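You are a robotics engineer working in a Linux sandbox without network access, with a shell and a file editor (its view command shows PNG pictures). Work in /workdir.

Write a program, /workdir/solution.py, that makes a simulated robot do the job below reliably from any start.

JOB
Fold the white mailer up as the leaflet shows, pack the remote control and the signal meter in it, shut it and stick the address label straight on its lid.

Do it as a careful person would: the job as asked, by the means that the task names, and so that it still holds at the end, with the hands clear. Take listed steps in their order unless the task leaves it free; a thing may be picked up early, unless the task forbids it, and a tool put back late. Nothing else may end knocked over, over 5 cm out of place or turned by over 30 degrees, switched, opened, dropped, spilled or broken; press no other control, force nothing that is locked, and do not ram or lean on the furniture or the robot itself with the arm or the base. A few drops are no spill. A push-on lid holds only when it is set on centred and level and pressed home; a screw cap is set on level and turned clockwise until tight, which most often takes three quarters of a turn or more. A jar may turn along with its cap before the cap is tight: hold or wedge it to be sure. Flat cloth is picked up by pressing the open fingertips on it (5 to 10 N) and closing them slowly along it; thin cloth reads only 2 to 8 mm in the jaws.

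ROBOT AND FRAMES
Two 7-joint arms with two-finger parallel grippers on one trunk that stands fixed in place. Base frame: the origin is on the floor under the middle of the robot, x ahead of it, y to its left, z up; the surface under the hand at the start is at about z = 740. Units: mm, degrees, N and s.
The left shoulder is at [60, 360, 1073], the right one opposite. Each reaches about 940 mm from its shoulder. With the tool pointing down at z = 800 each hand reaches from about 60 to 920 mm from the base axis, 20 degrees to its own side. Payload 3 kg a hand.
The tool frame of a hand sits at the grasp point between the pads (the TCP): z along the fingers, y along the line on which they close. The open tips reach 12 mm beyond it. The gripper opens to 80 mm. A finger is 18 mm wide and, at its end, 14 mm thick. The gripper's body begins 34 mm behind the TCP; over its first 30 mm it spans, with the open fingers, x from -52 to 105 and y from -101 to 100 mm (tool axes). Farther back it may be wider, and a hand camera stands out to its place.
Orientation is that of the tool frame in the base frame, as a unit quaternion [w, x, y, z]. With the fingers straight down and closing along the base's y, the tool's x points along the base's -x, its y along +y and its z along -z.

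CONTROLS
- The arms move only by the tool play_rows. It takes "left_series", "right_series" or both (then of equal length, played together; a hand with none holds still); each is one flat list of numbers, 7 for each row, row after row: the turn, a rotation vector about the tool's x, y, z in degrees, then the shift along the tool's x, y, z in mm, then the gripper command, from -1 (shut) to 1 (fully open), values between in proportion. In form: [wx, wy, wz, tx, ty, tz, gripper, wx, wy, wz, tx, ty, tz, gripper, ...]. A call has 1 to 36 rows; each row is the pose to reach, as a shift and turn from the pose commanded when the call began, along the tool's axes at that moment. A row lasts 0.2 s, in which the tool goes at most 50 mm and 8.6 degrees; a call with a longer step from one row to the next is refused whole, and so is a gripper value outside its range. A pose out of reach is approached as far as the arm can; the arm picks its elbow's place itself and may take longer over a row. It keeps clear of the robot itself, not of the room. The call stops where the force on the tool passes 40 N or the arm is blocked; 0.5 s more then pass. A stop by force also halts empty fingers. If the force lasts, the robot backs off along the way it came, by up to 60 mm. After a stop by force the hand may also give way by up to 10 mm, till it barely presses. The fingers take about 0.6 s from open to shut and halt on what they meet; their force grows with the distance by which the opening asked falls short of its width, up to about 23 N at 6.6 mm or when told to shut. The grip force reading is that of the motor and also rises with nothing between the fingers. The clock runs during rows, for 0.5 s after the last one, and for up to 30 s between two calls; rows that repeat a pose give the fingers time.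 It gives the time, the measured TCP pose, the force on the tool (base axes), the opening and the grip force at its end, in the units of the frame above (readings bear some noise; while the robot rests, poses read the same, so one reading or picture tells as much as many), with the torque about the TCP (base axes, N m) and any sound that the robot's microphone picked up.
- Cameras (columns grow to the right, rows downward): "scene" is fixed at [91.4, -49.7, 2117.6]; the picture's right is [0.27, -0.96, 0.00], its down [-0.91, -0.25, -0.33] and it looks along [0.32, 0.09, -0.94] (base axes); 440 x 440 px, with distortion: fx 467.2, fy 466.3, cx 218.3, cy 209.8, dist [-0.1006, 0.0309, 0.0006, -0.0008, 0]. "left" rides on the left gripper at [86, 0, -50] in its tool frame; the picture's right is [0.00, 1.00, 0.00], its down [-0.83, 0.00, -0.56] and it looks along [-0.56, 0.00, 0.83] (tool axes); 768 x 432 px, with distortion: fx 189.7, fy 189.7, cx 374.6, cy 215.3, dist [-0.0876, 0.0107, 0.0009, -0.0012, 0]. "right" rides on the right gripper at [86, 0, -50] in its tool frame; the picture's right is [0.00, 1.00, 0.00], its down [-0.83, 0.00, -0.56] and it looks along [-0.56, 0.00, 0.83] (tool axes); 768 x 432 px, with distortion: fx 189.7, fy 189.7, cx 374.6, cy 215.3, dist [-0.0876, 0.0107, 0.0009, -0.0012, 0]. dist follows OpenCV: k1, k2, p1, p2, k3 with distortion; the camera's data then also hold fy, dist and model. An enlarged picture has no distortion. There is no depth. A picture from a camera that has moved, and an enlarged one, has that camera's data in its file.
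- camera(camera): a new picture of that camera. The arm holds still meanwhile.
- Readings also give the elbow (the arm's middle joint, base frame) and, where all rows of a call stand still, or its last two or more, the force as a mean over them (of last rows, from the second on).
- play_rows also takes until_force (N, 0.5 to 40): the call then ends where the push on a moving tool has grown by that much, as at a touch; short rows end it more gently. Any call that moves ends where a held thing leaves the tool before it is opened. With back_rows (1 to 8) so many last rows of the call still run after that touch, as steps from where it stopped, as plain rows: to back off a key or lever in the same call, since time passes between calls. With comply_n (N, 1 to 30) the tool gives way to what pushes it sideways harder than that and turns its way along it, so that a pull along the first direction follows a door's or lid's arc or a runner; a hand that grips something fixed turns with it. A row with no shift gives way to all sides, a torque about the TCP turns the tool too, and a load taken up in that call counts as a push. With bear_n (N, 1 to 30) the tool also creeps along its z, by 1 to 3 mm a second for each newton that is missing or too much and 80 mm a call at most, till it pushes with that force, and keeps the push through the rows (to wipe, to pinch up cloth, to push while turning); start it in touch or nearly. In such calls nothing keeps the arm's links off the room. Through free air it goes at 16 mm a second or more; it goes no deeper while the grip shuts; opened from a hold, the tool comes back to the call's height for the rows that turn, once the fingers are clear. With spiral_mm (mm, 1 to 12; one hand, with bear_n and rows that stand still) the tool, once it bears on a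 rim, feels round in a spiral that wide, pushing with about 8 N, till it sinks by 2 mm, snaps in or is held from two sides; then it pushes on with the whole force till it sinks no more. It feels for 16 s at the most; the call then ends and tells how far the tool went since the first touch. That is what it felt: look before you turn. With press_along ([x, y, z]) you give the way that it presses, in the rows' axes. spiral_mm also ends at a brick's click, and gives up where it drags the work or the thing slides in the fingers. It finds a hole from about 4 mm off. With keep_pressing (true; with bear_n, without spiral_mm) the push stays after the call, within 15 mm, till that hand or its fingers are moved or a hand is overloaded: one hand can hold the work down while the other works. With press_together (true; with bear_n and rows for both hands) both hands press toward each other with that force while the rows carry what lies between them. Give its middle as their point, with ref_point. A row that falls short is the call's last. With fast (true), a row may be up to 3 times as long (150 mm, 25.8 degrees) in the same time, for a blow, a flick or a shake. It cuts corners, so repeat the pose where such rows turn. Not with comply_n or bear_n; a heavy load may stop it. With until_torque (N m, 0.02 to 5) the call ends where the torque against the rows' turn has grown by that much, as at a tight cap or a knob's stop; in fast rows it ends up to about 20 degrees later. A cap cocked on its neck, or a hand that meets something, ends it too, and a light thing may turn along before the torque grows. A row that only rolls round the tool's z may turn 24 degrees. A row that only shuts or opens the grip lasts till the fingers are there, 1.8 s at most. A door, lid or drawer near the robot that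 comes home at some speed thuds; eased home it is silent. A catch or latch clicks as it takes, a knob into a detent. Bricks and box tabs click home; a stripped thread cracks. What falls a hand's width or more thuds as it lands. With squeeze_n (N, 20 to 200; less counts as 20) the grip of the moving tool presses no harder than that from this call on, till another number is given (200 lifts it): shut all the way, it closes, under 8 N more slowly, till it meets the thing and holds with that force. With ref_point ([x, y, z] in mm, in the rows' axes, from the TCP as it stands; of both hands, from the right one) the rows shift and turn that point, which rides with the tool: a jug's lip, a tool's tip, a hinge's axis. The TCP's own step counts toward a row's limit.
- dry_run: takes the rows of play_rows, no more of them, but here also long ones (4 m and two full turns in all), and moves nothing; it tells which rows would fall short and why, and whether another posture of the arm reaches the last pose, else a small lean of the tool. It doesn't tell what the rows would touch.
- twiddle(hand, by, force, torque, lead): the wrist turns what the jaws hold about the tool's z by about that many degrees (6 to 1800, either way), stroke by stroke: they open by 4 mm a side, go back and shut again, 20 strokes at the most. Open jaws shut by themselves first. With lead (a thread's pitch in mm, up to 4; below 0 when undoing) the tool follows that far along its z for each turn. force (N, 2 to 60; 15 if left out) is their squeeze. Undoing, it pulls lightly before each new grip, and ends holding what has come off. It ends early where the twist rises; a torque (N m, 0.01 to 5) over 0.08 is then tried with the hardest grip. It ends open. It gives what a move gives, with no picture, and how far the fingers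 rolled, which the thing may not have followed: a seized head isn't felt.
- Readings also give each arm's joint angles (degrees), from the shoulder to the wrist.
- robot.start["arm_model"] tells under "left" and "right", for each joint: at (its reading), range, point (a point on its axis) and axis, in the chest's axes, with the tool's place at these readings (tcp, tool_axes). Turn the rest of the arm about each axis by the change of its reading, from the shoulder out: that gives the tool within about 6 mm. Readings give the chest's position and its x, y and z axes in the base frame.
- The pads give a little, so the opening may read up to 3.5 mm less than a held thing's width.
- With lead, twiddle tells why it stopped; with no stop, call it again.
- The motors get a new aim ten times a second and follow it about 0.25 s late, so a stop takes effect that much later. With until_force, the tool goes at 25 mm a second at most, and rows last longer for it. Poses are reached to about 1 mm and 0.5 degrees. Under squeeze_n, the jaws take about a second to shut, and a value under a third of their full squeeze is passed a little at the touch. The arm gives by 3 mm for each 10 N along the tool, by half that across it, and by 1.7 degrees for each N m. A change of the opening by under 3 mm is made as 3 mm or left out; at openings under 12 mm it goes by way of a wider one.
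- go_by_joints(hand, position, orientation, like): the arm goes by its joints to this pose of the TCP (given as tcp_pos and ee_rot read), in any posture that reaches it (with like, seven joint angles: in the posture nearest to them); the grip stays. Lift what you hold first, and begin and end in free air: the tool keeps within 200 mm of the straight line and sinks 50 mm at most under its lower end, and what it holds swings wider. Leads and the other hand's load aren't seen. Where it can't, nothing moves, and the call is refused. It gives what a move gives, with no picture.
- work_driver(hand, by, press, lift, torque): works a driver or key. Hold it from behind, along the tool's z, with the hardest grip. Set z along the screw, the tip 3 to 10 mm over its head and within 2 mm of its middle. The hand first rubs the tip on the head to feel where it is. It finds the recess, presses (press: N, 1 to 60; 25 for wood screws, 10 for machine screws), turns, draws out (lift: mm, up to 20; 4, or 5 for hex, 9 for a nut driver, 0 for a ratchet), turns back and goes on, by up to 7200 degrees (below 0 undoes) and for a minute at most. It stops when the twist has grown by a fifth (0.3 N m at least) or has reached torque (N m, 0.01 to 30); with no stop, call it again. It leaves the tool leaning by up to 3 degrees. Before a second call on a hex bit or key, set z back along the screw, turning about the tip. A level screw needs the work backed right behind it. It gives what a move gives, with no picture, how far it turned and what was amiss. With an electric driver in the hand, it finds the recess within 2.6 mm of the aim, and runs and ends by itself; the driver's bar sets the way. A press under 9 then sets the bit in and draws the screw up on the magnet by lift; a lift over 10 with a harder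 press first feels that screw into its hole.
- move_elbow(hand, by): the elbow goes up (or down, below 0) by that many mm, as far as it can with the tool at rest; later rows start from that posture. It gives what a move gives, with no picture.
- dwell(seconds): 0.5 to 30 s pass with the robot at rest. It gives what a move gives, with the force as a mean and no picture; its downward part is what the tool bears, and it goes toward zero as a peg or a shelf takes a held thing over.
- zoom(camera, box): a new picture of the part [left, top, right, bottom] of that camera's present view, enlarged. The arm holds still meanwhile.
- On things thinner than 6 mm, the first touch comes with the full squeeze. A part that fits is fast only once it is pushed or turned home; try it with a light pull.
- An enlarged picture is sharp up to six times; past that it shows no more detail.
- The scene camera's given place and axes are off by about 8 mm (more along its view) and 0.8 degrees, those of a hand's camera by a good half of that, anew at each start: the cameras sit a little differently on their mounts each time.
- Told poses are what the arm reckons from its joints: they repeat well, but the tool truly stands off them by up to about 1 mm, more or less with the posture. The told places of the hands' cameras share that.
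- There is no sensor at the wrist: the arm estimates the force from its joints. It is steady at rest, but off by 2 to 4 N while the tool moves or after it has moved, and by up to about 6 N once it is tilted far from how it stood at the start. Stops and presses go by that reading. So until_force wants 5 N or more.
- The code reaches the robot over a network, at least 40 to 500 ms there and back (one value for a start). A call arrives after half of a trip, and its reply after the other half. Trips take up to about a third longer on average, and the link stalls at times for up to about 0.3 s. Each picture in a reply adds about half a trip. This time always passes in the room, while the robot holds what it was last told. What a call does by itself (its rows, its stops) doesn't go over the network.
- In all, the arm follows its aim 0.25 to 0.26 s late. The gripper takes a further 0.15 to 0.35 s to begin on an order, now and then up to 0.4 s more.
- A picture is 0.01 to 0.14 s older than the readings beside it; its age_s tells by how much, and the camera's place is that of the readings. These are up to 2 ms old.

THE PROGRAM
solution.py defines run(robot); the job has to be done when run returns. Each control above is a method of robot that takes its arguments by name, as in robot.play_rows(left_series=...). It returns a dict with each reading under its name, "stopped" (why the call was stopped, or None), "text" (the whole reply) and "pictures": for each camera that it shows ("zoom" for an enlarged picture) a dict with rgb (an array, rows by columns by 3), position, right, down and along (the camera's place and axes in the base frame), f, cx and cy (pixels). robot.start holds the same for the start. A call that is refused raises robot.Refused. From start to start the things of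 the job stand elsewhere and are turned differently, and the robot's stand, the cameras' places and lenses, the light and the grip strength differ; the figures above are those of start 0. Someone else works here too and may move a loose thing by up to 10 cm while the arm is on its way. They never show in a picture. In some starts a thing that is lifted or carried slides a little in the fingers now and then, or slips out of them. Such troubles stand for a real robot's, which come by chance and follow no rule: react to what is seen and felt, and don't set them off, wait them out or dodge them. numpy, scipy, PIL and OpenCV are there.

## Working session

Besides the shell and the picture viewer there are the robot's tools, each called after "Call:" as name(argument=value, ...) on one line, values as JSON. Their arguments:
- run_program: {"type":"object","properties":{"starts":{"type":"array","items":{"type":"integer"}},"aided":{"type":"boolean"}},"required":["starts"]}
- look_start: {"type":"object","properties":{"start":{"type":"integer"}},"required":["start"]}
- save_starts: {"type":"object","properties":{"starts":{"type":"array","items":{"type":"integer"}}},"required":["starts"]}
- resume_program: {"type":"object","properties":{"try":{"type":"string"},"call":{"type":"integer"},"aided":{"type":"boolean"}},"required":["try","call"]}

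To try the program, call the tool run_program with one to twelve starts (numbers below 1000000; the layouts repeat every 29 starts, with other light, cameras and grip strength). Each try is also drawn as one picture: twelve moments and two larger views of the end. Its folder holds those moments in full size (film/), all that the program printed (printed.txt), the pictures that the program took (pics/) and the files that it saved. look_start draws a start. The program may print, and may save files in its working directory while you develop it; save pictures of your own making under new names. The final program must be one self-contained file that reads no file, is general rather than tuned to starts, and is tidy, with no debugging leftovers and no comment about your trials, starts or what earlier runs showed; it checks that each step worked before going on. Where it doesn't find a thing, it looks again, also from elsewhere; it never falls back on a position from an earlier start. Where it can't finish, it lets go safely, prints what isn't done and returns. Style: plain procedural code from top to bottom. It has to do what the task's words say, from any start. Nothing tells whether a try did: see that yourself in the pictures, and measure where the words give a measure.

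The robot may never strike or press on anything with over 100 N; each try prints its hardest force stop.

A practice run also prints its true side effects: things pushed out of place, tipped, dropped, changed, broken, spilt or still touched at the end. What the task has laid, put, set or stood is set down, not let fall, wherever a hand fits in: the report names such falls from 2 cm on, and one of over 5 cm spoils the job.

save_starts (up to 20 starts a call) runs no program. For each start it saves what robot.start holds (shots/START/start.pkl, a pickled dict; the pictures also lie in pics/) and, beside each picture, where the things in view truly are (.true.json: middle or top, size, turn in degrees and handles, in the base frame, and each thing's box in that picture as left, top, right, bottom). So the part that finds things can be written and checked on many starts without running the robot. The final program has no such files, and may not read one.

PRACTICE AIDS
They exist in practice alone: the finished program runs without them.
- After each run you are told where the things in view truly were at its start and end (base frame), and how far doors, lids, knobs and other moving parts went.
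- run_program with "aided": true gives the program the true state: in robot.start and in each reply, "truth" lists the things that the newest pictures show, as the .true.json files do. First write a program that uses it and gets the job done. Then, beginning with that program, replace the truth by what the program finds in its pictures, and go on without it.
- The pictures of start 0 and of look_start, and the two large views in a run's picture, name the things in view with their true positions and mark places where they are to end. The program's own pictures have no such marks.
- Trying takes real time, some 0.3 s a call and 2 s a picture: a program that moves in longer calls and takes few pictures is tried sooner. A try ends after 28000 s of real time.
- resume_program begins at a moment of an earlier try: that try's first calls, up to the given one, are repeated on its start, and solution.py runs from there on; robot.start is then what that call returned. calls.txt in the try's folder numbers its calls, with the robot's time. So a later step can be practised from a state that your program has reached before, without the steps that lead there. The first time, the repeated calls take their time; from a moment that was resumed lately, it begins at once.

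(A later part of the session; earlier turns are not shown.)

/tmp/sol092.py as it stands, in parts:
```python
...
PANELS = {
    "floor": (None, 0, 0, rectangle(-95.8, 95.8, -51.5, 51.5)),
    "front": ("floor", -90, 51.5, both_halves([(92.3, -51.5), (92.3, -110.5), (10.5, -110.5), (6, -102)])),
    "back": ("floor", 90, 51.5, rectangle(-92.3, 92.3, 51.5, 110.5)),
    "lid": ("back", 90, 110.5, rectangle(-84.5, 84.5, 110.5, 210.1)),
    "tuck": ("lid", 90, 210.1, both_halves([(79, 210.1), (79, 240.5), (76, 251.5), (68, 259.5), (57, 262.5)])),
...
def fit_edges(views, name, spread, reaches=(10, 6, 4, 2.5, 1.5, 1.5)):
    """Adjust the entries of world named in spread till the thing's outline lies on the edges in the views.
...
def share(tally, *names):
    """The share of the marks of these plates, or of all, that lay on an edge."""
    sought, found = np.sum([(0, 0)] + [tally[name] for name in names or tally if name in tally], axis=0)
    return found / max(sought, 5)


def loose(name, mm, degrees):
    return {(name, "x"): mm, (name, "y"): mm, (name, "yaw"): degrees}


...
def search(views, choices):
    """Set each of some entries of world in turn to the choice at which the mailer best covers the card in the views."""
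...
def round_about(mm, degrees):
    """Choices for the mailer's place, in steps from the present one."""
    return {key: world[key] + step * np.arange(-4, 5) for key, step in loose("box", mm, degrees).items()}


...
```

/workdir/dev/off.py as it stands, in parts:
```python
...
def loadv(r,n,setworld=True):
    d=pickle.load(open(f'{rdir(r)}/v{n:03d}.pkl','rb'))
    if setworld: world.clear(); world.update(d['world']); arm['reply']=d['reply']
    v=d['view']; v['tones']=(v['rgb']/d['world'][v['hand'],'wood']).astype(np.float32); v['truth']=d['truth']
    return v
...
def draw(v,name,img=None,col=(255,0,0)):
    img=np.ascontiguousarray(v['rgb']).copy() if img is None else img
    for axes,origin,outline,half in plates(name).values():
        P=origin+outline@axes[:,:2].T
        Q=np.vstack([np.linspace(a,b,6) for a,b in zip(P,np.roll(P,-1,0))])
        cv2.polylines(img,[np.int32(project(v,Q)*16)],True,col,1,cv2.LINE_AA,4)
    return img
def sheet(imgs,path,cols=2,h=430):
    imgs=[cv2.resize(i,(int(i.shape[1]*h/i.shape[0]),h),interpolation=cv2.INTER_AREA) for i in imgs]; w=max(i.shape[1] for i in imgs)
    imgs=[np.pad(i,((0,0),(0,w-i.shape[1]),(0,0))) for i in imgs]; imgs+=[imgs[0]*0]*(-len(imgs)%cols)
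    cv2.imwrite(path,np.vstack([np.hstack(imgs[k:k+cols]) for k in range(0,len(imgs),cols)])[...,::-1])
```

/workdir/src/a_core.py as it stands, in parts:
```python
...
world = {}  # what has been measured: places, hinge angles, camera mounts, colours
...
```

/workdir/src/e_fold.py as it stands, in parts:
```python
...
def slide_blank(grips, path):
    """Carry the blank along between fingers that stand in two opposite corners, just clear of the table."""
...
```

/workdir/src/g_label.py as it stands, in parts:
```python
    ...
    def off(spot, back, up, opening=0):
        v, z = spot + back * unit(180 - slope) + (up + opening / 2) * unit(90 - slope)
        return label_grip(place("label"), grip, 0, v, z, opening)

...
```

```bash
cd /workdir && for s in 8 0 5; do dev/L 100_start$s "step 8" "seat_tab" 170 | grep -v "feel_table\|edge_on\|pinch"| sed 's/q\[[^]]*\]//' | tail -n +4; done; for d in runs/09[2]_start* runs/100_start*; do for k in 7 8; do echo -n "$(basename $d) $k: "; dev/L $(basename $d) "step $k" "seat_tab" 170 | grep -A2 "pry_up.* \(4[0-9]\|3[0-9]\)[.0-9]*\] F\|xxxx" | head -1 | grep -o "[lr][tio]=[-0-9]*" | tr '\n' ' '; echo -n "|| "; dev/L $(basename $d) "step $k" "seat_tab" 170 | grep "roll_side" | tail -n +3 | head -4 | while read l; do echo -n "$(echo $l | grep -o "[lr][tio]=[-0-9]*" | tr '\n' ' ')| "; done; echo; done; done
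```

```text
[363] pry_up:1182 | l [-232.1 -30 1.9] F[-1.4 0.6 0.9] w0.0  
[369] pry_up:1184 | l [-208.3 -29.9 44.9] F[-8.9 -0.5 7.4] w0.0  lt=10 li=39
[370] pry_up:1187 | l [-236.2 -29.9 3.2] F[1 -0.3 1.4] w0.0  lt=-0 li=15 box@[0.3 -1.5 2]-1
[371] roll_side:1321 | l [-179.1 -29.9 81.1] F[-1.9 -0.1 1.4] w11.7  lo=32 lt=13 li=38
[372] roll_side:1323 | l [-70.7 -29.8 84] F[-1 -2.2 7.2] w11.7  lfe=90 lbe=90 lo=90 lt=15 li=42
[373] roll_side:1328 | l [-62.7 -30 70] F[0.3 0.8 -0.8] w12.1  lo=87 lt=62 li=26
[374] roll_side:1329 | l [-92.5 -30.3 69.5] F[1.7 0.5 0.4] w70.4  lbe=88 lo=79 lt=66 li=30
[375] persist:174 | l [-88.3 -19.9 55.4] F[1.8 -1.5 3.5] w61.4  lfe=88 lo=76 lt=72 li=43
[376] persist:174 | l [-83 -10.7 41] F[1.7 -2.6 3.6] w40.5  lo=84 lt=44 li=90 box@[1.3 0.5 2]-1
[377] persist:174 | l [-87.3 -0.2 31.6] F[1.7 -1.4 2.2] w23.0  lo=88 lt=68
[378] persist:174 | l [-91.1 0.5 31] F[3.1 -1.4 0.7] w12.9  lt=72 li=102
[379] seat_tab:1344 | l [-85.8 -0 22.9] F[1.4 0.9 2.3] w28.1  li=89 box@[0.3 -1.5 2]0
[330] pry_up:1182 | l [-232.4 -29.8 1.3] F[-1.3 1.1 -1.1] w0.0  
[338] pry_up:1184 | l [-207.2 -29.7 42.9] F[-10.4 -0.8 5.8] w0.0  lt=11 li=37
[339] pry_up:1187 | l [-235.7 -30.5 2] F[-1.1 1 -0.6] w0.0  lt=0 li=14 box@[2.9 -1.4 2]-0
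[340] roll_side:1321 | l [-179.1 -29.9 81.4] F[-3.3 1.4 -1.9] w11.8  lo=31 lt=13 li=36
[341] roll_side:1323 | l [-70 -30 83.4] F[-3.2 0.6 2.7] w11.8  lfe=90 lbe=90 lo=90 li=42
[342] roll_side:1328 | l [-63.4 -30.2 70.2] F[-1.8 1.2 -2.6] w11.8  lo=86 lt=63 li=26
[343] roll_side:1329 | l [-92.4 -29.8 70.2] F[-1.1 0.2 0.1] w69.6  lbe=88 lo=78 lt=66 li=30
[344] persist:174 | l [-88.8 -21 55.5] F[-2.6 -1.3 5.5] w62.5  lfe=88 lo=75 lt=70 li=45
[345] persist:174 | l [-81.5 -11.4 44.1] F[2.2 -7.5 10.9] w41.4  lo=83 lt=21 li=108 box@[2.8 1.6 2]-1
[346] persist:174 | l [-86.9 0.1 30.8] F[0.1 -0.4 0.2] w22.9  lo=89 lt=60 li=101 box@[2.9 -1.4 2]-0
[347] persist:174 | l [-91.4 -0 30.9] F[1.7 0.3 -1.9] w13.7  lt=66 li=111
[348] seat_tab:1344 | l [-85.7 -0.1 22.4] F[-1 1.3 1.6] w27.8  li=95
[348] pry_up:1182 | l [-232 -29.1 1.1] F[-0.3 -1.1 1.3] w0.0  
[355] pry_up:1184 | l [-207.3 -29.4 43.4] F[-8.4 -1.3 7.4] w0.0  lt=10 li=39
[356] pry_up:1187 | l [-235.9 -29.5 2] F[-0.6 -0.4 0.6] w0.0  lt=0 li=15 box@[1.6 -1.5 2]-0
[357] roll_side:1321 | l [-179 -29.6 81.1] F[-2.1 -0.7 0.7] w11.7  lo=32 lt=13 li=37
[358] roll_side:1323 | l [-70 -29.3 83.9] F[-0.8 -1.7 7.7] w11.4  lfe=90 lbe=90 lo=90 lt=16 li=40
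[359] roll_side:1328 | l [-62.4 -29.8 69.7] F[0.1 -0.3 0.9] w12.0  lo=87 lt=62 li=26
[360] roll_side:1329 | l [-91.3 -30.4 70.7] F[-1.5 -0.3 0.8] w70.2  lo=81 lt=65 li=29
[361] persist:174 | l [-87.9 -19.6 55.2] F[0.7 -2.3 3.2] w62.4  lbe=88 lo=77 lt=76 li=38
[362] persist:174 | l [-82.5 -9.9 41.3] F[0.9 -3.2 4.3] w40.2  lo=84 lt=44 li=90 box@[1.6 0.5 2]-1
[363] persist:174 | l [-86.7 0.4 31.5] F[0.4 -1.3 2.3] w23.7  lo=88 lt=68 box@[1.6 -1.5 2]-0
[364] persist:174 | l [-90.6 0.3 30.7] F[1.2 -1.2 1.7] w13.5  lt=70 li=104
[365] seat_tab:1344 | l [-86 -0.5 22.2] F[0.4 0.2 1.2] w27.6  lt=68 li=92
092_start10 7: rt=12 ri=36 || ro=30 rt=14 ri=39 | ro=90 ri=42 | ro=87 rt=59 ri=29 | ro=82 rt=61 ri=32 | 
092_start10 8: lt=16 li=33 || lo=32 lt=16 li=34 | lo=90 lt=23 | lo=86 lt=67 li=21 | lo=80 lt=71 li=24 | 
092_start11 7: rt=11 ri=38 || ro=31 rt=13 ri=39 | ro=90 rt=16 | ro=89 rt=56 ri=30 | ro=86 ri=32 | 
092_start11 8: lt=10 li=38 || lo=30 lt=14 li=38 | lo=90 li=44 | lo=86 lt=63 li=28 | lo=79 lt=66 li=30 | 
092_start13 7: rt=10 ri=37 || ro=31 rt=14 ri=40 | ro=90 | rt=55 ri=32 | ro=88 rt=53 | 
092_start13 8: lt=14 li=34 || lo=30 lt=16 li=37 | lo=90 lt=19 li=38 | lo=86 lt=64 li=25 | lo=80 lt=68 li=28 | 
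092_start14 7: rt=12 ri=37 || ro=31 rt=13 ri=39 | ro=90 ri=43 | ro=88 rt=58 ri=30 | ro=83 rt=61 ri=32 | 
092_start14 8: lt=9 li=40 || lo=32 lt=12 li=37 | lo=90 lt=16 li=40 | lo=87 lt=64 li=25 | lo=78 lt=69 li=28 | 
092_start22 7: || 
092_start22 8: || 
092_start23 7: rt=12 ri=37 || ro=30 rt=14 ri=40 | ro=90 ri=43 | ro=89 rt=54 ri=32 | ri=34 | 
092_start23 8: lt=11 li=39 || lo=32 lt=13 li=38 | lo=90 lt=16 li=42 | lo=86 lt=63 li=26 | lo=78 lt=67 li=29 | 
092_start25 7: rt=13 ri=36 || ro=30 rt=14 ri=41 | ro=90 ri=44 | ro=87 rt=58 ri=31 | ro=83 ri=34 | 
092_start25 8: lt=14 li=35 || lo=31 lt=16 li=35 | lo=90 lt=20 li=37 | lo=86 lt=65 li=23 | lo=79 lt=70 li=26 | 
092_start26 7: rt=10 ri=40 || ro=33 rt=13 ri=38 | ro=90 rt=18 ri=41 | ro=89 rt=57 ri=29 | ro=86 | 
092_start26 8: lt=10 li=38 || lo=32 lt=13 li=36 | lo=90 lt=17 li=39 | lo=86 lt=65 li=24 | lo=79 lt=68 li=27 | 
092_start6 7: rt=8 ri=42 || ro=32 rt=12 ri=38 | ro=90 rt=17 ri=40 | ro=89 rt=58 ri=29 | | 
092_start6 8: lt=8 li=40 || lo=32 lt=12 li=37 | lo=90 lt=18 li=39 | lo=87 lt=64 li=24 | lo=78 lt=69 li=27 | 
092_start9 7: rt=14 ri=36 || ro=31 rt=16 ri=36 | ro=90 rt=18 | rt=57 ri=28 | ro=88 ri=29 | 
092_start9 8: lt=10 li=39 || lo=33 lt=12 li=35 | lo=90 lt=18 li=37 | lo=88 lt=64 li=24 | lo=82 lt=66 li=27 | 
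100_start0 7: rt=10 ri=40 || ro=33 rt=12 ri=38 | ro=90 rt=17 ri=41 | ro=89 rt=58 ri=29 | ro=86 ri=31 | 
100_start0 8: lt=11 li=37 || lo=31 lt=13 li=36 | lo=90 li=42 | lo=86 lt=63 li=26 | lo=78 lt=66 li=30 | 
100_start12 7: rt=12 ri=38 || ro=31 rt=14 ri=39 | ro=90 ri=42 | ro=88 rt=58 ri=30 | ro=85 ri=32 | 
100_start12 8: lt=11 li=38 || lo=31 lt=13 li=39 | lo=90 li=43 | lo=86 lt=61 li=29 | lo=80 lt=63 li=32 | 
100_start2 7: rt=11 ri=38 || ro=31 rt=14 ri=40 | ro=90 ri=41 | ro=89 rt=56 ri=30 | ro=86 ri=32 | 
100_start2 8: lt=12 li=38 || lo=32 lt=13 li=37 | lo=90 lt=16 li=41 | lo=86 lt=64 li=26 | lo=78 lt=68 li=29 | 
100_start22 7: rt=14 ri=34 || ro=30 rt=16 ri=37 | ro=90 rt=19 | ro=87 rt=62 ri=26 | ro=83 rt=64 ri=28 | 
100_start22 8: lt=9 li=40 || lo=32 lt=13 li=38 | lo=90 lt=15 li=42 | lo=86 lt=62 li=26 | lo=80 lt=66 li=29 | 
100_start23 7: rt=10 ri=38 || ro=31 rt=14 ri=39 | ro=90 rt=15 ri=41 | rt=55 ri=31 | ro=88 ri=32 | 
100_start23 8: lt=10 li=39 || lo=31 lt=13 li=38 | lo=90 lt=16 li=42 | lo=86 lt=62 li=26 | lo=78 lt=66 li=30 | 
100_start3 7: rt=12 ri=37 || ro=31 rt=13 ri=38 | ro=90 rt=15 ri=41 | ro=88 rt=57 ri=30 | ri=32 | 
100_start3 8: lt=12 li=37 || lo=31 lt=13 li=39 | lo=90 li=43 | lo=87 lt=60 li=28 | lo=81 lt=64 li=31 | 
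100_start4 7: rt=12 ri=37 || ro=30 rt=14 ri=39 | ro=90 ri=43 | ro=88 rt=56 ri=31 | ro=86 ri=33 | 
100_start4 8: lt=9 li=40 || lo=32 lt=12 li=37 | lo=90 lt=16 li=39 | lo=86 lt=64 li=25 | lo=80 lt=68 li=28 | 
100_start5 7: rt=10 ri=39 || ro=32 rt=13 ri=38 | ro=90 rt=16 ri=41 | ro=88 rt=58 ri=28 | ro=86 ri=30 | 
100_start5 8: lt=10 li=39 || lo=32 lt=13 li=37 | lo=90 lt=16 li=40 | lo=87 lt=62 li=26 | lo=81 lt=65 li=29 | 
100_start7 7: rt=12 ri=38 || ro=30 rt=14 ri=39 | ro=90 rt=16 ri=42 | rt=54 ri=32 | ro=88 | 
100_start7 8: lt=10 li=38 || lo=31 lt=13 li=38 | lo=90 li=41 | lo=86 lt=62 li=26 | lo=79 lt=66 li=30 | 
100_start8 7: rt=16 ri=33 || ro=30 rt=18 ri=35 | ro=90 rt=21 | ro=88 rt=62 ri=25 | ro=86 rt=63 ri=27 | 
100_start8 8: lt=10 li=39 || lo=32 lt=13 li=38 | lo=90 lt=15 li=42 | lo=87 lt=62 li=26 | lo=79 lt=66 li=30 | 
```

```bash
cd /workdir && for d in runs/09[2]_start* runs/100_start*; do for k in 7 8; do echo -n "$(basename $d | sed 's/start//') $k: "; dev/L $(basename $d) "step $k" "seat_tab" 170 | grep "persist" | head -4 | while read l; do echo -n "$(echo $l | grep -o "F\[[^]]*\]\|[lr][tio]=[-0-9]*\|STOP" | sed 's/\.[0-9]//g; s/^[lr]//; s/=//' | tr '\n' ' ')| "; done; echo; done; done; sed -n 1,75p src/b_vision.py
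```

```text
092_10 7: F[0 -0 3] o79 t68 i46 | F[-2 -1 2] o85 t42 i92 | F[-1 -0 1] o88 t66 | F[-1 0 0] t71 i104 | 
092_10 8: F[-0 -2 5] o76 t75 i40 | F[0 -2 4] o84 t50 i85 | F[1 1 1] o88 t73 | F[3 -0 1] STOP t70 i104 | 
092_11 7: F[-0 -0 3] o83 t69 i43 | F[-0 0 2] o87 t57 i79 | F[-1 -0 2] o89 t64 i95 | F[-3 0 1] t62 i110 | 
092_11 8: F[1 -2 2] o77 t70 i46 | F[2 -3 1] o84 t42 i93 | F[2 -2 -1] o88 t69 | F[0 -0 -2] STOP t72 i102 | 
092_13 7: F[-0 -1 2] o85 t70 i41 | F[-0 -1 2] o87 t61 i73 | F[-1 -1 2] o89 i97 | F[-2 -1 0] t57 i112 | 
092_13 8: F[-2 -3 4] o76 t73 i41 | F[2 -3 4] o84 t32 i102 | F[1 -0 0] o88 t66 i93 | F[2 0 -1] t71 i102 | 
092_14 7: F[-1 -1 2] o79 t67 i46 | F[-3 -2 0] o85 t46 i88 | F[-0 -0 1] o88 t67 i92 | F[-2 -1 1] t71 i102 | 
092_14 8: F[-0 -2 3] o76 t72 i42 | F[2 -2 3] o84 t44 i91 | F[0 -0 1] o88 t71 | F[1 -0 -0] i104 | 
092_22 7: 
092_22 8: 
092_23 7: F[-1 -1 0] o84 t69 i41 | F[-1 -1 1] o87 t62 i73 | F[-1 1 -1] o89 t65 i93 | F[-2 0 0] t63 i111 | 
092_23 8: F[-1 -3 4] o75 t72 i43 | F[2 -3 1] o84 t48 i86 | F[0 -1 1] o88 t74 | F[1 -0 -0] i95 | 
092_25 7: F[0 -1 3] o80 t66 i47 | F[-1 0 2] o85 t46 i87 | F[-2 -0 1] o88 t66 i92 | F[-1 0 -0] t70 i104 | 
092_25 8: F[2 -1 4] o76 t72 i42 | F[3 -4 5] o84 t34 i100 | F[3 0 -0] o88 t67 i92 | F[4 1 -0] t73 i99 | 
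092_26 7: F[-1 -0 3] o83 t73 i38 | F[-0 -2 2] o86 t62 i70 | F[1 -2 1] o89 t75 i83 | F[1 -0 1] t66 i106 | 
092_26 8: F[2 -1 6] o76 t72 i44 | F[4 -1 8] o84 t30 i103 | F[1 1 1] o88 t67 i93 | F[3 1 0] t72 i101 | 
092_6 7: F[-2 -2 4] o84 t72 i40 | F[-4 -1 4] o86 t59 i76 | F[-3 -2 3] o89 t68 i90 | F[-0 -2 1] STOP i105 | 
092_6 8: F[-3 -2 4] o74 i47 | F[1 -7 9] o83 t15 i114 | F[-0 -1 -0] o88 t57 i103 | F[0 -1 -0] t62 i113 | 
092_9 7: F[-0 1 0] o84 t75 i36 | F[-1 0 2] o87 t68 i66 | F[-2 0 1] o89 t74 i84 | F[-2 0 -0] t72 i102 | 
092_9 8: F[0 0 2] o78 t79 i34 | F[2 0 3] o84 t42 i92 | F[2 1 0] o88 t68 | F[3 -0 -0] t71 i103 | 
100_0 7: F[-1 0 2] o82 t72 i40 | F[-0 -0 2] o86 t56 i77 | F[-2 -1 3] o89 t73 i85 | F[-1 -1 2] i100 | 
100_0 8: F[-2 -1 5] o75 t70 i45 | F[2 -7 10] o83 t21 i108 | F[0 -0 0] o89 t60 i101 | F[1 0 -1] t66 i111 | 
100_12 7: F[-2 -3 3] o81 t70 i41 | F[-3 -2 2] o86 t52 i82 | F[-3 -3 2] o89 t69 i90 | F[-1 -1 0] i104 | 
100_12 8: F[2 -0 3] o76 t73 i41 | F[0 -2 6] o84 t43 i91 | F[1 -1 3] o88 t70 i88 | F[-0 0 0] STOP o90 i111 | 
100_2 7: F[-3 -1 0] o83 t72 i40 | F[-2 0 2] o86 t60 i74 | F[-2 -1 1] o89 t70 i88 | F[-1 -1 -0] i103 | 
100_2 8: F[-2 -2 4] o75 t71 i45 | F[3 -3 5] o84 t44 i91 | F[1 -1 1] o88 t70 | F[3 -1 0] t73 i100 | 
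100_22 7: F[-3 -3 3] o81 t69 i43 | F[-1 -1 0] o85 t54 i81 | F[-1 -1 0] o88 t72 i87 | F[-2 -1 0] t74 i98 | 
100_22 8: F[3 -0 2] o77 t76 i39 | F[3 -0 2] o84 t53 i82 | F[3 -0 1] o88 t73 i86 | F[3 0 2] STOP t71 i103 | 
100_23 7: F[0 -0 2] o85 t71 i39 | F[-0 -1 1] o87 t62 i73 | F[-2 -1 1] o89 t65 i94 | F[-4 -0 -0] t62 i109 | 
100_23 8: F[-0 -3 2] o76 t73 i42 | F[1 -3 1] o84 t45 i89 | F[0 -1 1] o88 t72 i87 | F[1 -2 -0] t74 i98 | 
100_3 7: F[0 -0 1] o83 t72 i40 | F[-0 -1 1] o86 t57 i77 | F[0 -0 0] o89 t68 i92 | F[-1 -0 -2] i106 | 
100_3 8: F[-0 -1 4] o76 t74 i40 | F[0 -2 3] o84 t53 i81 | F[-0 -1 3] o88 t80 | F[1 -1 2] i90 | 
100_4 7: F[-1 -2 1] o82 t68 i44 | F[-2 -3 1] o86 t51 i84 | F[-2 -2 -0] o89 t65 i94 | F[-1 -2 -0] i108 | 
100_4 8: F[0 -4 5] o76 t74 i41 | F[2 -3 3] o84 t51 i84 | F[3 -2 1] o88 t72 i88 | F[4 -2 0] t74 i98 | 
100_5 7: F[-0 -0 2] o82 t72 i40 | F[-0 -1 3] o85 t56 i77 | F[-1 -0 1] o88 t73 i86 | F[1 -0 2] STOP t68 i112 | 
100_5 8: F[0 -2 3] o77 t76 i38 | F[0 -3 4] o84 t44 i90 | F[0 -1 2] o88 t68 | F[1 -1 1] t70 i104 | 
100_7 7: F[1 -2 1] o84 t71 i40 | F[-0 -1 2] o86 t60 i74 | F[-1 -1 1] o89 t65 i94 | F[-2 -0 -0] i108 | 
100_7 8: F[-1 -2 3] o76 t72 i42 | F[2 -5 7] o83 t25 i105 | F[-1 -16 32] o87 t55 i95 | F[-1 -15 32] | 
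100_8 7: F[-1 -1 3] o82 t74 i38 | F[-3 -1 3] o86 t60 i75 | F[-3 -4 1] o88 t75 i83 | F[-3 -0 0] STOP t68 i105 | 
100_8 8: F[1 -1 3] o76 t72 i43 | F[1 -2 3] o84 t44 i90 | F[1 -1 2] o88 t68 | F[3 -1 0] t72 i102 | 


# ---------------------------------------------------------------- shapes

def both_halves(half):
    return np.array(half + [(-u, v) for u, v in half[::-1]], float)


EAR = np.array([(92.3, 54.7), (135, 54.7), (139, 58.5), (139, 92.5), (114, 107), (92.3, 108.3)])
WING = np.array([(84.5, 113), (92, 114), (100, 117.5), (108, 123.5), (116, 131.5), (124, 142), (133, 155),
                 (133, 185.5), (84.5, 203)])
INNER = np.array([(161.8, -48.7), (217, -45.5), (217, -9), (220, -9), (220, 9), (217, 9), (217, 45.5), (161.8, 48.7)])

# Each panel of the blank: the panel it hangs on, the azimuth and distance of its crease, and its outline.
PANELS = {
    "floor": (None, 0, 0, rectangle(-95.8, 95.8, -51.5, 51.5)),
    "front": ("floor", -90, 51.5, both_halves([(92.3, -51.5), (92.3, -110.5), (10.5, -110.5), (6, -102)])),
    "back": ("floor", 90, 51.5, rectangle(-92.3, 92.3, 51.5, 110.5)),
    "lid": ("back", 90, 110.5, rectangle(-84.5, 84.5, 110.5, 210.1)),
    "tuck": ("lid", 90, 210.1, both_halves([(79, 210.1), (79, 240.5), (76, 251.5), (68, 259.5), (57, 262.5)])),
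}
for side, sign in SIDE.items():
    outward = 90 - 90 * sign
    PANELS[side + " wing"] = ("lid", outward, 84.5, WING * (sign, 1))
    PANELS[side + " front ear"] = ("front", outward, 92.3, EAR * (sign, -1))
    PANELS[side + " back ear"] = ("back", outward, 92.3, EAR * (sign, 1))
    PANELS[side + " outer"] = ("floor", outward, 95.8, rectangle(95.8, 154.8, -52.6, 52.6) * (sign, 1))
    PANELS[side + " top"] = (side + " outer", outward, 154.8, rectangle(154.8, 161.8, -52.6, 52.6) * (sign, 1))
    PANELS[side + " inner"] = (side + " top", outward, 161.8, INNER * (sign, 1))

# Length along u and v, and the heights of the underside and the top, of the other things.
SIZES = {"remote": (132, 40, 0, 16), "meter": (90, 50, 0, 17), "label": (60, 84, 75, 75), "leaflet": (420, 0, 0, 0)}

# Weights of red, green and blue, each as a multiple of the table's, that set a thing off from what is round it.
COLOURS = {"box": (-1.4, 0, 1), "remote": (-2, 0, 0), "meter": (0, 1, -1), "label": (0, 1, 0)}


def plates(name):
    """A thing as flat plates: name -> (axes, origin, outline, half thickness)."""
    axes = spin(world[name, "yaw"])
    if name != "box":
        length, breadth, low, high = SIZES[name]
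        origin = point(0, 0, (low + high) / 2 + world.get((name, "rise"), 0), place(name))
        axes = axes @ turn((1, 0, 0), world.get((name, "roll"), 0)) @ turn((0, 1, 0), world.get((name, "pitch"), 0))
        return {name: (axes, origin, rectangle(-length / 2, length / 2, -breadth / 2, breadth / 2), (high - low) / 2)}
    found = {}
    for panel, (parent, azimuth, distance, outline) in PANELS.items():
        if parent is None:
            found[panel] = (axes, point(0, 0, 1.5), outline, 1.5)
            continue
        parent_axes, origin = found[parent][:2]
        crease = np.append(distance * unit(azimuth), 0)
        fold = turn((*unit(azimuth - 90), 0), world[panel])
        found[panel] = (parent_axes @ fold, origin + parent_axes @ (crease - fold @ crease), outline, 1.5)
    return found


def rim(outline, spacing=5):
    """Points along an outline, and the direction out of it at each."""
    ahead = np.roll(outline, -1, axis=0)
    sense = np.sign(np.sum(outline[:, 0] * ahead[:, 1] - outline[:, 1] * ahead[:, 0]))
    points, normals = [], []
    for start, step in zip(outline, ahead - outline):
        length = np.linalg.norm(step)
        count = int(length // spacing)
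        for k in range(count):
            points.append([*(start + step * (k + 0.5) / count), 0])
            normals.append([sense * step[1] / length, -sense * step[0] / length, 0])
    return np.array(points), np.array(normals)


# ---------------------------------------------------------------- pictures

def as_view(hand, picture):
    """A hand camera's picture, with the tool's axes and its colours as multiples of the table's."""
```

```bash
cd /workdir && for s in 22 2 3 4 5 12; do echo "--- $s"; dev/L 100_start$s . "END cpu" 210 | grep -B2 "TROUBLE" | grep -v "slipped out\|carry\|pick_up:.*w4\|^--" | sed 's/a move was stopped: stopped in//; s/the force on the tool passed its limit//; s/(the readings.*one//'; done; grep -n "def search" -B22 -A22 src/b_vision.py
```

```text
--- 22
[55] edge_on:197 | l [-16.4 -117.6 3.5] F[-1.3 -3.5 3.8] w0.0 q[117 44 -54 142 112 41 -118] 
[56] pry_up:1184 | l [-16.5 -97.4 45.8] F[1.1 -1 -1.7] w0.0 q[122 42 -63 143 104 44 -113] box@[0.9 7.8 1]-1
[56] TROUBLE a flap slipped off the finger achieve:1778 raise_front_wall:1215 pry_up:1186
--- 2
[91] edge_on:197 | l [-16.7 276.1 7.2] F[1.2 10.5 1.5] w0.0 q[2 59 23 84 3 34 -79] 
[92] pry_up:1184 | l [-16.5 272.9 21.5] F[-1.7 -0.6 0.4] w0.0 q[2 57 23 85 4 35 -79] STOP row 6 (right hand): passed its limit at 40 N 
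[92] TROUBLE  row 6 (right hand):  at 40 N  achieve:1778 cre
--- 3
[116] edge_on:197 | l [-16.5 276 5] F[4.1 9 1.9] w0.0 q[0 58 22 85 5 33 -80] 
[117] pry_up:1184 | l [-17 272.2 20.4] F[1.6 0.1 2.5] w0.0 q[0 56 22 87 5 34 -80] STOP row 7 (right hand): passed its limit at 40 N 
[117] TROUBLE  row 7 (right hand):  at 40 N  achieve:1778 cr
--- 4
[26] slide_blank:1080 | l [-158 -70.3 2.1] F[1 -1.6 0.9] w0.0 q[35 31 0 131 -1 18 36] | r [158.2 70.1 1.8] F[-0.3 -0.5 -0.8] w0.0 q[10 23 0 151 0 7 11] 
[27] slide_blank:1081 | l [-169.6 -131.1 2.4] F[1.2 -1.2 1.3] w0.0 q[35 26 0 143 -1 12 36] | r [100.5 39.7 3.4] F[-0.8 -0.8 0.1] w9.9 q[19 24 0 148 1 9 19] STOP row 16 (right hand): passed its limit at 65 N box
[27] TROUBLE  row 16 (right hand):  at 65 N  make_ready:1135
[43] slide_blank:1080 | l [-157.6 -68.4 1.4] F[0.4 -0.7 1.4] w0.0 q[34 26 1 142 -1 12 35] | r [158.3 68.5 1.4] F[-1 -1.3 -1.5] w0.0 q[15 24 0 148 0 8 16] 
[44] slide_blank:1081 | l [-172.9 -118.3 2.4] F[1.1 -1.3 0.1] w0.0 q[34 22 0 152 -1 6 35] | r [101.6 46.1 3.3] F[-0.4 -0.4 0.2] w9.9 q[24 25 0 145 0 10 24] STOP row 15 (right hand): passed its limit at 40 N box
[44] TROUBLE  row 15 (right hand):  at 40 N  make_ready:1135
[367] seat_tab:1356 | l [-95.5 1 18.4] F[-2.3 -7.7 25.7] w16.4 q[35 23 -2 143 -7 15 40] 
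[368] seat_tab:1356 | l [-93.9 1.4 16.1] F[2.1 -4.3 2] w15.1 q[36 24 -2 142 -8 16 40] click STOP row 5 (left hand): passed its limit at 57 N lt=93 li=86
[368] TROUBLE  row 5 (left hand):  at 57 N  achieve:1778 <la
--- 5
[189] raise_back_wall:1262 | r [84.5 136 6] F[2.3 1.6 0.4] w35.7 q[29 38 0 115 0 26 29] 
[190] pinch_card:1092 | r [84.6 136.9 6.2] F[2.5 1.9 0.7] w2.7 q[29 38 0 115 0 26 29] STOP row 1 (left hand): passed its limit at 42 N 
[190] TROUBLE  row 1 (left hand):  at 42 N  achieve:1778 rai
--- 12
[92] edge_on:197 | r [16.4 -126.1 2.7] F[0.3 -10.7 5.5] w0.0 q[91 30 -24 138 113 19 -126] 
[93] pry_up:1184 | r [16.6 -101.3 48.1] F[-1.8 -2 0] w0.0 q[89 22 -25 141 98 17 -116] 
[93] TROUBLE a flap slipped off the finger achieve:1778 raise_front_wall:1215 pry_up:1186
[231] pinch_card:1092 | r [84.2 135.5 5.4] F[-5.1 -2 0.7] w2.9 q[30 38 0 116 0 26 30] 
[232] raise_back_wall:1264 | r [86.6 32.9 55.5] F[-2.8 3.3 2.6] w2.9 q[14 23 15 143 -28 0 54] STOP row 32 (left hand): the arm was blocked (arm near the other back=131 lid=-117 rw=78
[232] TROUBLE  row 32 (left hand): the arm was blocked (arm near the other arm); the commanded pose is now the measured one achieve:1778 raise_back_wall:1264 go:168 move:160
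[463] pick_up:1403 | l [-336.4 -48.6 6.6] F[-0.3 1.3 2.8] w39.7 q[-1 17 1 166 3 -2 -161] 
405-def shadow(view, height):
406-    """The outlines of the mailer's panels as a view shows them against a level plane, from the mailer's origin."""
407-    eye, outlines = view["position"], []
408-    for axes, origin, outline, _ in plates("box").values():
409-        ray = origin + outline @ axes[:, :2].T - eye
410-        outlines.append(eye[:2] + ray[:, :2] * (TABLE + height - eye[2]) / ray[:, 2:] - place("box")[:2])
411-    return outlines
412-
413-
414-def find_folded(views, mm, yaws, hinge, angles):
415-    """Search at once for the place of the mailer as it is folded, and for the angle of one of its hinges."""
416-    maps = [(2 * table_map([view], "grey", 30, ("label", "leaflet")) - 1) * on_table() for view in views]
417-    allowed = np.linalg.norm(GRID - place("box")[:2], axis=-1) < mm
418-    best = (-np.inf,)
419-    for world["box", "yaw"] in world["box", "yaw"] + yaws:
420-        for world[hinge] in angles:
421-            score = sum(cv2.filter2D(image, -1, stencil(shadow(view, 30), 0)) for view, image in zip(views, maps))
422-            best = max(best, (score[allowed].max(), *GRID[allowed][score[allowed].argmax()], world["box", "yaw"], world[hinge]))
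423-    set_place("box", best[1:4])
424-    world[hinge] = float(best[4])
425-
426-
427:def search(views, choices):
428-    """Set each of some entries of world in turn to the choice at which the mailer best covers the card in the views."""
429-    scores = []
430-    for view in views:
431-        size = tuple(int(length * 0.25) for length in view["rgb"].shape[1::-1])
432-        grey = cv2.resize(likeness(view["tones"], "grey"), size, interpolation=cv2.INTER_AREA)
433-        area = (np.linalg.norm(view["position"] - point(0, 0, 0)) / (0.25 * view["f"])) ** 2
434-        card = cv2.resize(likeness(view["tones"], "card"), size, interpolation=cv2.INTER_AREA)
435-        grey = np.where(silhouette(view, standing("floor"), 0.25), card, grey)
436-        scores.append(np.where(silhouette(view, standing("label", "leaflet"), 0.25), -0.5, 2 * grey - 1) * area)
437-    for key, values in choices.items():
438-        expected, totals = world[key], []
439-        for world[key] in values:
440-            shape = plates("box")
441-            totals.append(sum(np.sum(score * silhouette(view, shape, 0.25)) for view, score in zip(views, scores))
442-                          - 4 * abs(world[key] - expected))
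443-        world[key] = float(values[np.argmax(totals)])
444-
445-
446-def round_about(mm, degrees):
447-    """Choices for the mailer's place, in steps from the present one."""
448-    return {key: world[key] + step * np.arange(-4, 5) for key, step in loose("box", mm, degrees).items()}
```

```bash
cd /workdir && dev/L 100_start4 "\[20 " "\[58 " 260 | sed 's/q\[[^]]*\]//g' | grep -v "TROUBLE\|recover\|lift_off" | cut -c1-220; echo; dev/L 100_start2 "\[83 " "\[92 " 200| sed 's/q\[[^]]*\]//g' ; dev/L 100_start5 "\[184 " "\[190 " 200| sed 's/q\[[^]]*\]//g'; ls runs/100_start4/pics | head -40 | tr '\n' ' '
```

```text
[22] feel_table:209 | l [-160.4 -72.6 39.7] F[1.7 -1.1 0.5] w0.0  | r [160.7 72.2 40] F[-0.2 -0.7 -0.4] w0.0  
[23] feel_table:209 | l [-160.5 -72.6 5.9] F[1.9 -1.5 1.7] w0.0  | r [160.8 72.8 5.7] F[-0.3 -0.7 -0.7] w0.0  
[24] feel_table:210 | l [-160.7 -72.7 0.5] F[1.3 -1.6 4.5] w0.0  | r [160.9 72.7 0.2] F[-0.9 -0.7 3.2] w0.0  
[25] feel_table:214 | l [-160.7 -73 3.4] F[1.2 -1.5 1.5] w0.0  | r [161 72.7 3.1] F[-1.2 -0 -0.9] w0.0  
[26] slide_blank:1080 | l [-158 -70.3 2.1] F[1 -1.6 0.9] w0.0  | r [158.2 70.1 1.8] F[-0.3 -0.5 -0.8] w0.0  
[27] slide_blank:1081 | l [-169.6 -131.1 2.4] F[1.2 -1.2 1.3] w0.0  | r [100.5 39.7 3.4] F[-0.8 -0.8 0.1] w9.9  STOP row 16 (right hand): passed its limit at 65 N box@[-26.5 -35.9 2]9
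[35] == look cpu 0.4 [453.5 -72.3 -108.1] share 0.95 box err uv[0.1 0.6] yaw -0.1 (age 0) 
[39] feel_table:209 | l [-160.1 -71.4 40.2] F[0.2 -1.9 1.2] w0.0  | r [160.3 71.3 39.5] F[-0.4 -1.2 -0.4] w0.0  
[40] feel_table:209 | l [-160.7 -72 5.9] F[0.7 1 0.9] w0.0  | r [160.7 71 6.1] F[-0.6 -0.5 -0.4] w0.0  
[41] feel_table:210 | l [-160.5 -71.3 0.4] F[0.3 0.3 4.2] w0.0  | r [160.4 71.6 0.4] F[1 -1.7 2.8] w0.0  
[42] feel_table:214 | l [-160.7 -71.5 3.3] F[1.2 0.5 1.6] w0.0  | r [160.5 71.4 3.6] F[1.1 -1.3 -1.1] w0.0  
[43] slide_blank:1080 | l [-157.6 -68.4 1.4] F[0.4 -0.7 1.4] w0.0  | r [158.3 68.5 1.4] F[-1 -1.3 -1.5] w0.0  
[44] slide_blank:1081 | l [-172.9 -118.3 2.4] F[1.1 -1.3 0.1] w0.0  | r [101.6 46.1 3.3] F[-0.4 -0.4 0.2] w9.9  STOP row 15 (right hand): passed its limit at 40 N box@[-28.1 -27.7 2]7
[52] == look cpu 0.4 [436.6 -36.8 -100.9] share 0.95 box err uv[0.7 0.8] yaw 0.1 (age 0) 
[56] hold_down:1165 | r [15.8 30.5 42.6] F[0.7 -1.7 0.3] w79.8  
[57] hold_down:1165 | r [16.6 29.4 12] F[0.1 -0.6 -0.3] w79.8  
[58] hold_down:1165 | r [16.4 29.9 6.5] F[0.4 -2.1 1.9] w79.8  

[83] feel_table:209 | l [-15.8 281.3 42.8] F[-1.8 -1.1 1.4] w0.0  
[84] feel_table:209 | l [-16.6 281.1 9.1] F[-1.9 -0.3 3.6] w0.0  
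[85] feel_table:210 | l [-16.7 281.1 4.5] F[-1.9 -1.6 5.8] w0.0  
[86] feel_table:214 | l [-16.7 281.1 8] F[-1.4 1.1 0.1] w0.0  
[87] pry_up:1182 | l [-16.1 277.3 6.3] F[-1.3 1.9 0.9] w0.0  
[88] edge_on:197 | l [-16.2 276.9 6.5] F[0.6 4.7 0.6] w0.0  
[89] edge_on:197 | l [-16 277 7] F[0.4 5.6 1.6] w0.0  
[90] edge_on:197 | l [-16.3 276.6 7.5] F[1.9 7.9 0.4] w0.0  
[91] edge_on:197 | l [-16.7 276.1 7.2] F[1.2 10.5 1.5] w0.0  
[92] pry_up:1184 | l [-16.5 272.9 21.5] F[-1.7 -0.6 0.4] w0.0  STOP row 6 (right hand): passed its limit at 40 N 
[184] hold_down:1165 | l [-47.9 -15 12] F[0.7 0.2 0.2] w80.1  front=83
[185] hold_down:1165 | l [-47.6 -14.7 6.7] F[-0.1 0.2 3.8] w79.8  front=81
[186] bear:221 | l [-47.4 -14.7 6.3] F[-3.5 -1.2 28.9] w79.5  
[187] bear:221 | l [-47.4 -14.7 6.3] F[-1.3 -3.3 28.4] w79.5  
[188] raise_back_wall:1261 | r [84.8 135.6 62.5] F[1.5 1 -1] w35.7  
[189] raise_back_wall:1262 | r [84.5 136 6] F[2.3 1.6 0.4] w35.7  
[190] pinch_card:1092 | r [84.6 136.9 6.2] F[2.5 1.9 0.7] w2.7  STOP row 1 (left hand): passed its limit at 42 N 
000_left.json 000_left.png 000_right.json 000_right.png 000_scene.json 000_scene.png 002_left.json 002_left.png 003_right.json 003_right.png 006_zoom.json 006_zoom.png 007_zoom.json 007_zoom.png 009_zoom.json 009_zoom.png 010_zoom.json 010_zoom.png 013_zoom.json 013_zoom.png 014_zoom.json 014_zoom.png 016_zoom.json 016_zoom.png 017_zoom.json 017_zoom.png 020_zoom.json 020_zoom.png 021_zoom.json 021_zoom.png 043_zoom.json 043_zoom.png 044_zoom.json 044_zoom.png 066_zoom.json 066_zoom.png 067_zoom.json 067_zoom.png 114_zoom.json 114_zoom.png 
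```

```bash
cd /workdir && for f in runs/0[789]*_start*/log.txt runs/100*/log.txt; do grep "STOP.*limit at" $f | sed "s/^.*play \([a-z_]*\):.*STOP.*(\(l\|r\).*limit at \([0-9]*\) N.*/$(echo $f | sed 's/runs.//; s/.log.txt//; s/start//') \1 \2 \3/"; done | awk '{a[$2]=a[$2]" "$1":"$3$4} END {for (k in a) print k, a[k]}'; cat runs/0[89]*_start*/log.txt runs/100*/log.txt | grep -c "slide_blank.*|.*|"; grep -h "feel_table" runs/100_start4/log.txt | awk 'NR%4==3' | sed 's/q\[[^]]*\]//g; s/F\[[^]]*\]//g' | cut -c1-130; sed -n 27,28p runs/100_start4/calls.txt | cut -c1-600
```

```text
drag  089_23:r82
feel_table  083_6:r40 087_28:l40 089_11:l40 089_23:l40 092_6:r40 100_12:l40 100_22:l40
pry_up  089_10:l40 089_23:l40 089_26:r43 089_6:l40 100_2:r40 100_3:r40
sweep_over  083_2:l41
slide_blank  100_4:r65 100_4:r40
edge_on  089_6:r52
tuck_in  089_16:r45
take_label  089_10:r40
mv  088_2:r133
make_ready  079_1:r40 079_1:r71 079_1:l46 079_1:r84 079_1:r40
swing_lid  089_23:l40
pack  083_1:l40
roll_side  078_17:l40 079_17:r43 079_17:r50 079_17:r40 087_6:l74
raise_front_wall  079_1:r47 079_1:r40 079_1:r40
rise  090_17:r40 090_17:l56
raise_back_wall  089_13:r40
persist  089_26:r42 089_26:r42 092_10:r40
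seat_tab  089_23:l55 089_26:r40 092_10:l63 092_25:l49 100_4:l57
pinch_card  100_5:l42
233
[24 44s] play feel_table:210 | l [-160.7  -72.7    0.5]  w0.0  | r [160.9  72.7   0.2]  w0.0    
[41 80s] play feel_table:210 | l [-160.5  -71.3    0.4]  w0.0  | r [160.4  71.6   0.4]  w0.0    
[63 125s] play feel_table:210 | l [ -16.7 -129.7    3.7]  w0.0    
[117 228s] play feel_table:210 | r [ 16.2 281.4   3.8]  w0.0    
[148 286s] play feel_table:210 | l [-151.8  169.9    0.6]  w0.0  | r [151.9 170.4   0.2]  w0.0    
[291 604s] play feel_table:210 | r [236.1 -29.6   0.4]  w0.0    
[333 697s] play feel_table:210 | l [-236.3  -29.8    0.5]  w0.0    
27 49.7 s play_rows
28 51.7 s play_rows
```

```bash
cd /workdir && cat dev/off.py; ls runs/100_start7/v3[5-9]*; sed -n '/^def fit_edges/,/^def share/p' src/b_vision.py
```

```text
import sys,time,glob,pickle
exec(compile(''.join(open(f).read() for f in sorted(glob.glob('/workdir/src/[a-h]_*.py'))),'sol','exec'))
np.set_printoptions(precision=1,suppress=True,linewidth=200)
THING = {"box": "white mailer", "remote": "remote control", "meter": "signal meter", "label": "address label"}
def rdir(r): return glob.glob(f'/workdir/runs/{r}')[0] if glob.glob(f'/workdir/runs/{r}') else glob.glob(f'/workdir/runs/{r}*')[0]
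def loadv(r,n,setworld=True):
    d=pickle.load(open(f'{rdir(r)}/v{n:03d}.pkl','rb'))
    if setworld: world.clear(); world.update(d['world']); arm['reply']=d['reply']
    v=d['view']; v['tones']=(v['rgb']/d['world'][v['hand'],'wood']).astype(np.float32); v['truth']=d['truth']
    return v
def loads(r,k):
    d=pickle.load(open(f'{rdir(r)}/state{k:02d}.pkl','rb')); world.clear(); world.update(d['world']); arm.update(d['arm']); return d
def err(name,T):
    t=T[THING[name]]; d=(place(name)[:2]-t['centre'][:2])@spin(t['yaw'])[:2,:2]
    return np.r_[d,wrap(world[name,'yaw']-t['yaw'],360 if name in('box','label') else 180)]
def draw(v,name,img=None,col=(255,0,0)):
    img=np.ascontiguousarray(v['rgb']).copy() if img is None else img
    for axes,origin,outline,half in plates(name).values():
        P=origin+outline@axes[:,:2].T
        Q=np.vstack([np.linspace(a,b,6) for a,b in zip(P,np.roll(P,-1,0))])
        cv2.polylines(img,[np.int32(project(v,Q)*16)],True,col,1,cv2.LINE_AA,4)
    return img
def sheet(imgs,path,cols=2,h=430):
    imgs=[cv2.resize(i,(int(i.shape[1]*h/i.shape[0]),h),interpolation=cv2.INTER_AREA) for i in imgs]; w=max(i.shape[1] for i in imgs)
    imgs=[np.pad(i,((0,0),(0,w-i.shape[1]),(0,0))) for i in imgs]; imgs+=[imgs[0]*0]*(-len(imgs)%cols)
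    cv2.imwrite(path,np.vstack([np.hstack(imgs[k:k+cols]) for k in range(0,len(imgs),cols)])[...,::-1])
runs/100_start7/v356.pkl
runs/100_start7/v357.pkl
runs/100_start7/v385.pkl
runs/100_start7/v386.pkl
runs/100_start7/v390.pkl
runs/100_start7/v391.pkl
runs/100_start7/v393.pkl
runs/100_start7/v394.pkl
def fit_edges(views, name, spread, reaches=(10, 6, 4, 2.5, 1.5, 1.5)):
    """Adjust the entries of world named in spread till the thing's outline lies on the edges in the views.

    Returns, for each plate, how many of its marks were looked for and how many lay on an edge.
    """
    keys = list(spread)
    before, sigma = np.array([world[key] for key in keys]), np.array([spread[key] for key in keys], float)
    images = [cv2.GaussianBlur(view["tones"] @ np.float32(COLOURS[name]), (0, 0), 0.8) for view in views]
    tally = {}
    for reach in reaches:
        shape = plates(name)
        seen = [(view, marks, *edge_offsets(image, *marks[2:], reach))
                for view, image in zip(views, images) if (marks := outline_marks(view, shape))]
        if not seen:
            return {}
        offsets, falls = (np.concatenate([entry[k] for entry in seen]) for k in (2, 3))
        slopes = []
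        for key in keys:
            world[key] += 0.1
            shape = plates(name)
            slope = []
            for view, (owners, points, pixels, out, scale), _, _ in seen:
                moved = np.empty_like(points)
                for plate, (axes, origin, _, _) in shape.items():
                    moved[owners == plate] = origin + points[owners == plate] @ axes.T
                slope.append(np.sum((project(view, moved) - pixels) * out, axis=1) / scale / 0.1)
            slopes.append(np.concatenate(slope))
            world[key] -= 0.1
        slopes = np.array(slopes).T
        now, step = np.array([world[key] for key in keys]), np.zeros(len(keys))
        for tolerance in np.array([1, 0.6, 0.4, 0.3]) * max(reach, 2):
            weight = np.clip(falls / 0.2 - 0.4, 0, 1) / (1 + ((offsets - slopes @ step) / tolerance) ** 2) ** 2
            step = np.linalg.solve(slopes.T * weight @ slopes + np.diag(sigma ** -2),
                                   slopes.T * weight @ offsets + (before - now) / sigma ** 2)
        world.update(zip(keys, now + step))
        owners = np.concatenate([entry[1][0] for entry in seen])
        good = (abs(offsets - slopes @ step) < 1.5) & (falls > 0.12)
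        tally = {plate: (np.sum(owners == plate), np.sum(good[owners == plate])) for plate in shape}
    return tally


def share(tally, *names):
```

```bash
cd /workdir && cat > /tmp/t.py <<'E'
exec(open('/workdir/dev/off.py').read())
imgs=[]
sw=np.arange(0,130,6)[:16]
def lk(views,hinges):
    search(views, {**hinges, **round_about(6, 2)})
    fit_edges(views, "box", loose("box", 20, 10), (12, 6))
    search(views, hinges)
    s=[world[k] for k in P]
    spread = {name: 20 if name in hinges else 3 for name in PANELS if name in hinges or name not in world["fast"]}
    tally = fit_edges(views, "box", {**loose("box", 10, 5), **spread}, (6, 4, 2.5, 1.5, 1.5))
    print('  ',s,np.array([world[k] for k in P]),round(share(tally),2),[tuple(map(int,tally[k])) for k in P])
P=['left outer','left top','left inner']
for n in (356,385):
    for init in ((0,0,0),(54,42,54),(90,90,90)):
        views=[loadv('100_start7',n),loadv('100_start7',n+1)]
        world.update(zip(P,map(float,init)))
        print(n,init,end='')
        lk(views,dict.fromkeys(P,sw))
        if init[0]==54: imgs+=[draw(v,'box') for v in views]
sheet(imgs,'/tmp/a.png',2,400)
E
python /tmp/t.py
```

```text
356 (0, 0, 0)   [84.0, 24.0, 0.0] [80.6 26.4  4.2] 0.71 [(48, 1), (5, 1), (43, 15)]
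356 (54, 42, 54)   [48.0, 72.0, 30.0] [50.6 48.1 45.3] 0.91 [(41, 41), (46, 45), (42, 42)]
356 (90, 90, 90)   [54.0, 90.0, 18.0] [50.6 48.3 45.1] 0.91 [(41, 40), (46, 45), (42, 42)]
385 (0, 0, 0)   [0.0, 90.0, 30.0] [11.  69.8 45. ] 0.9 [(24, 16), (26, 22), (59, 44)]
385 (54, 42, 54)   [30.0, 60.0, 78.0] [ 26.7   9.1 118. ] 0.92 [(23, 14), (27, 20), (52, 42)]
385 (90, 90, 90)   [30.0, 54.0, 84.0] [ 27.    4.9 134.5] 0.92 [(27, 16), (29, 21), (45, 39)]
```

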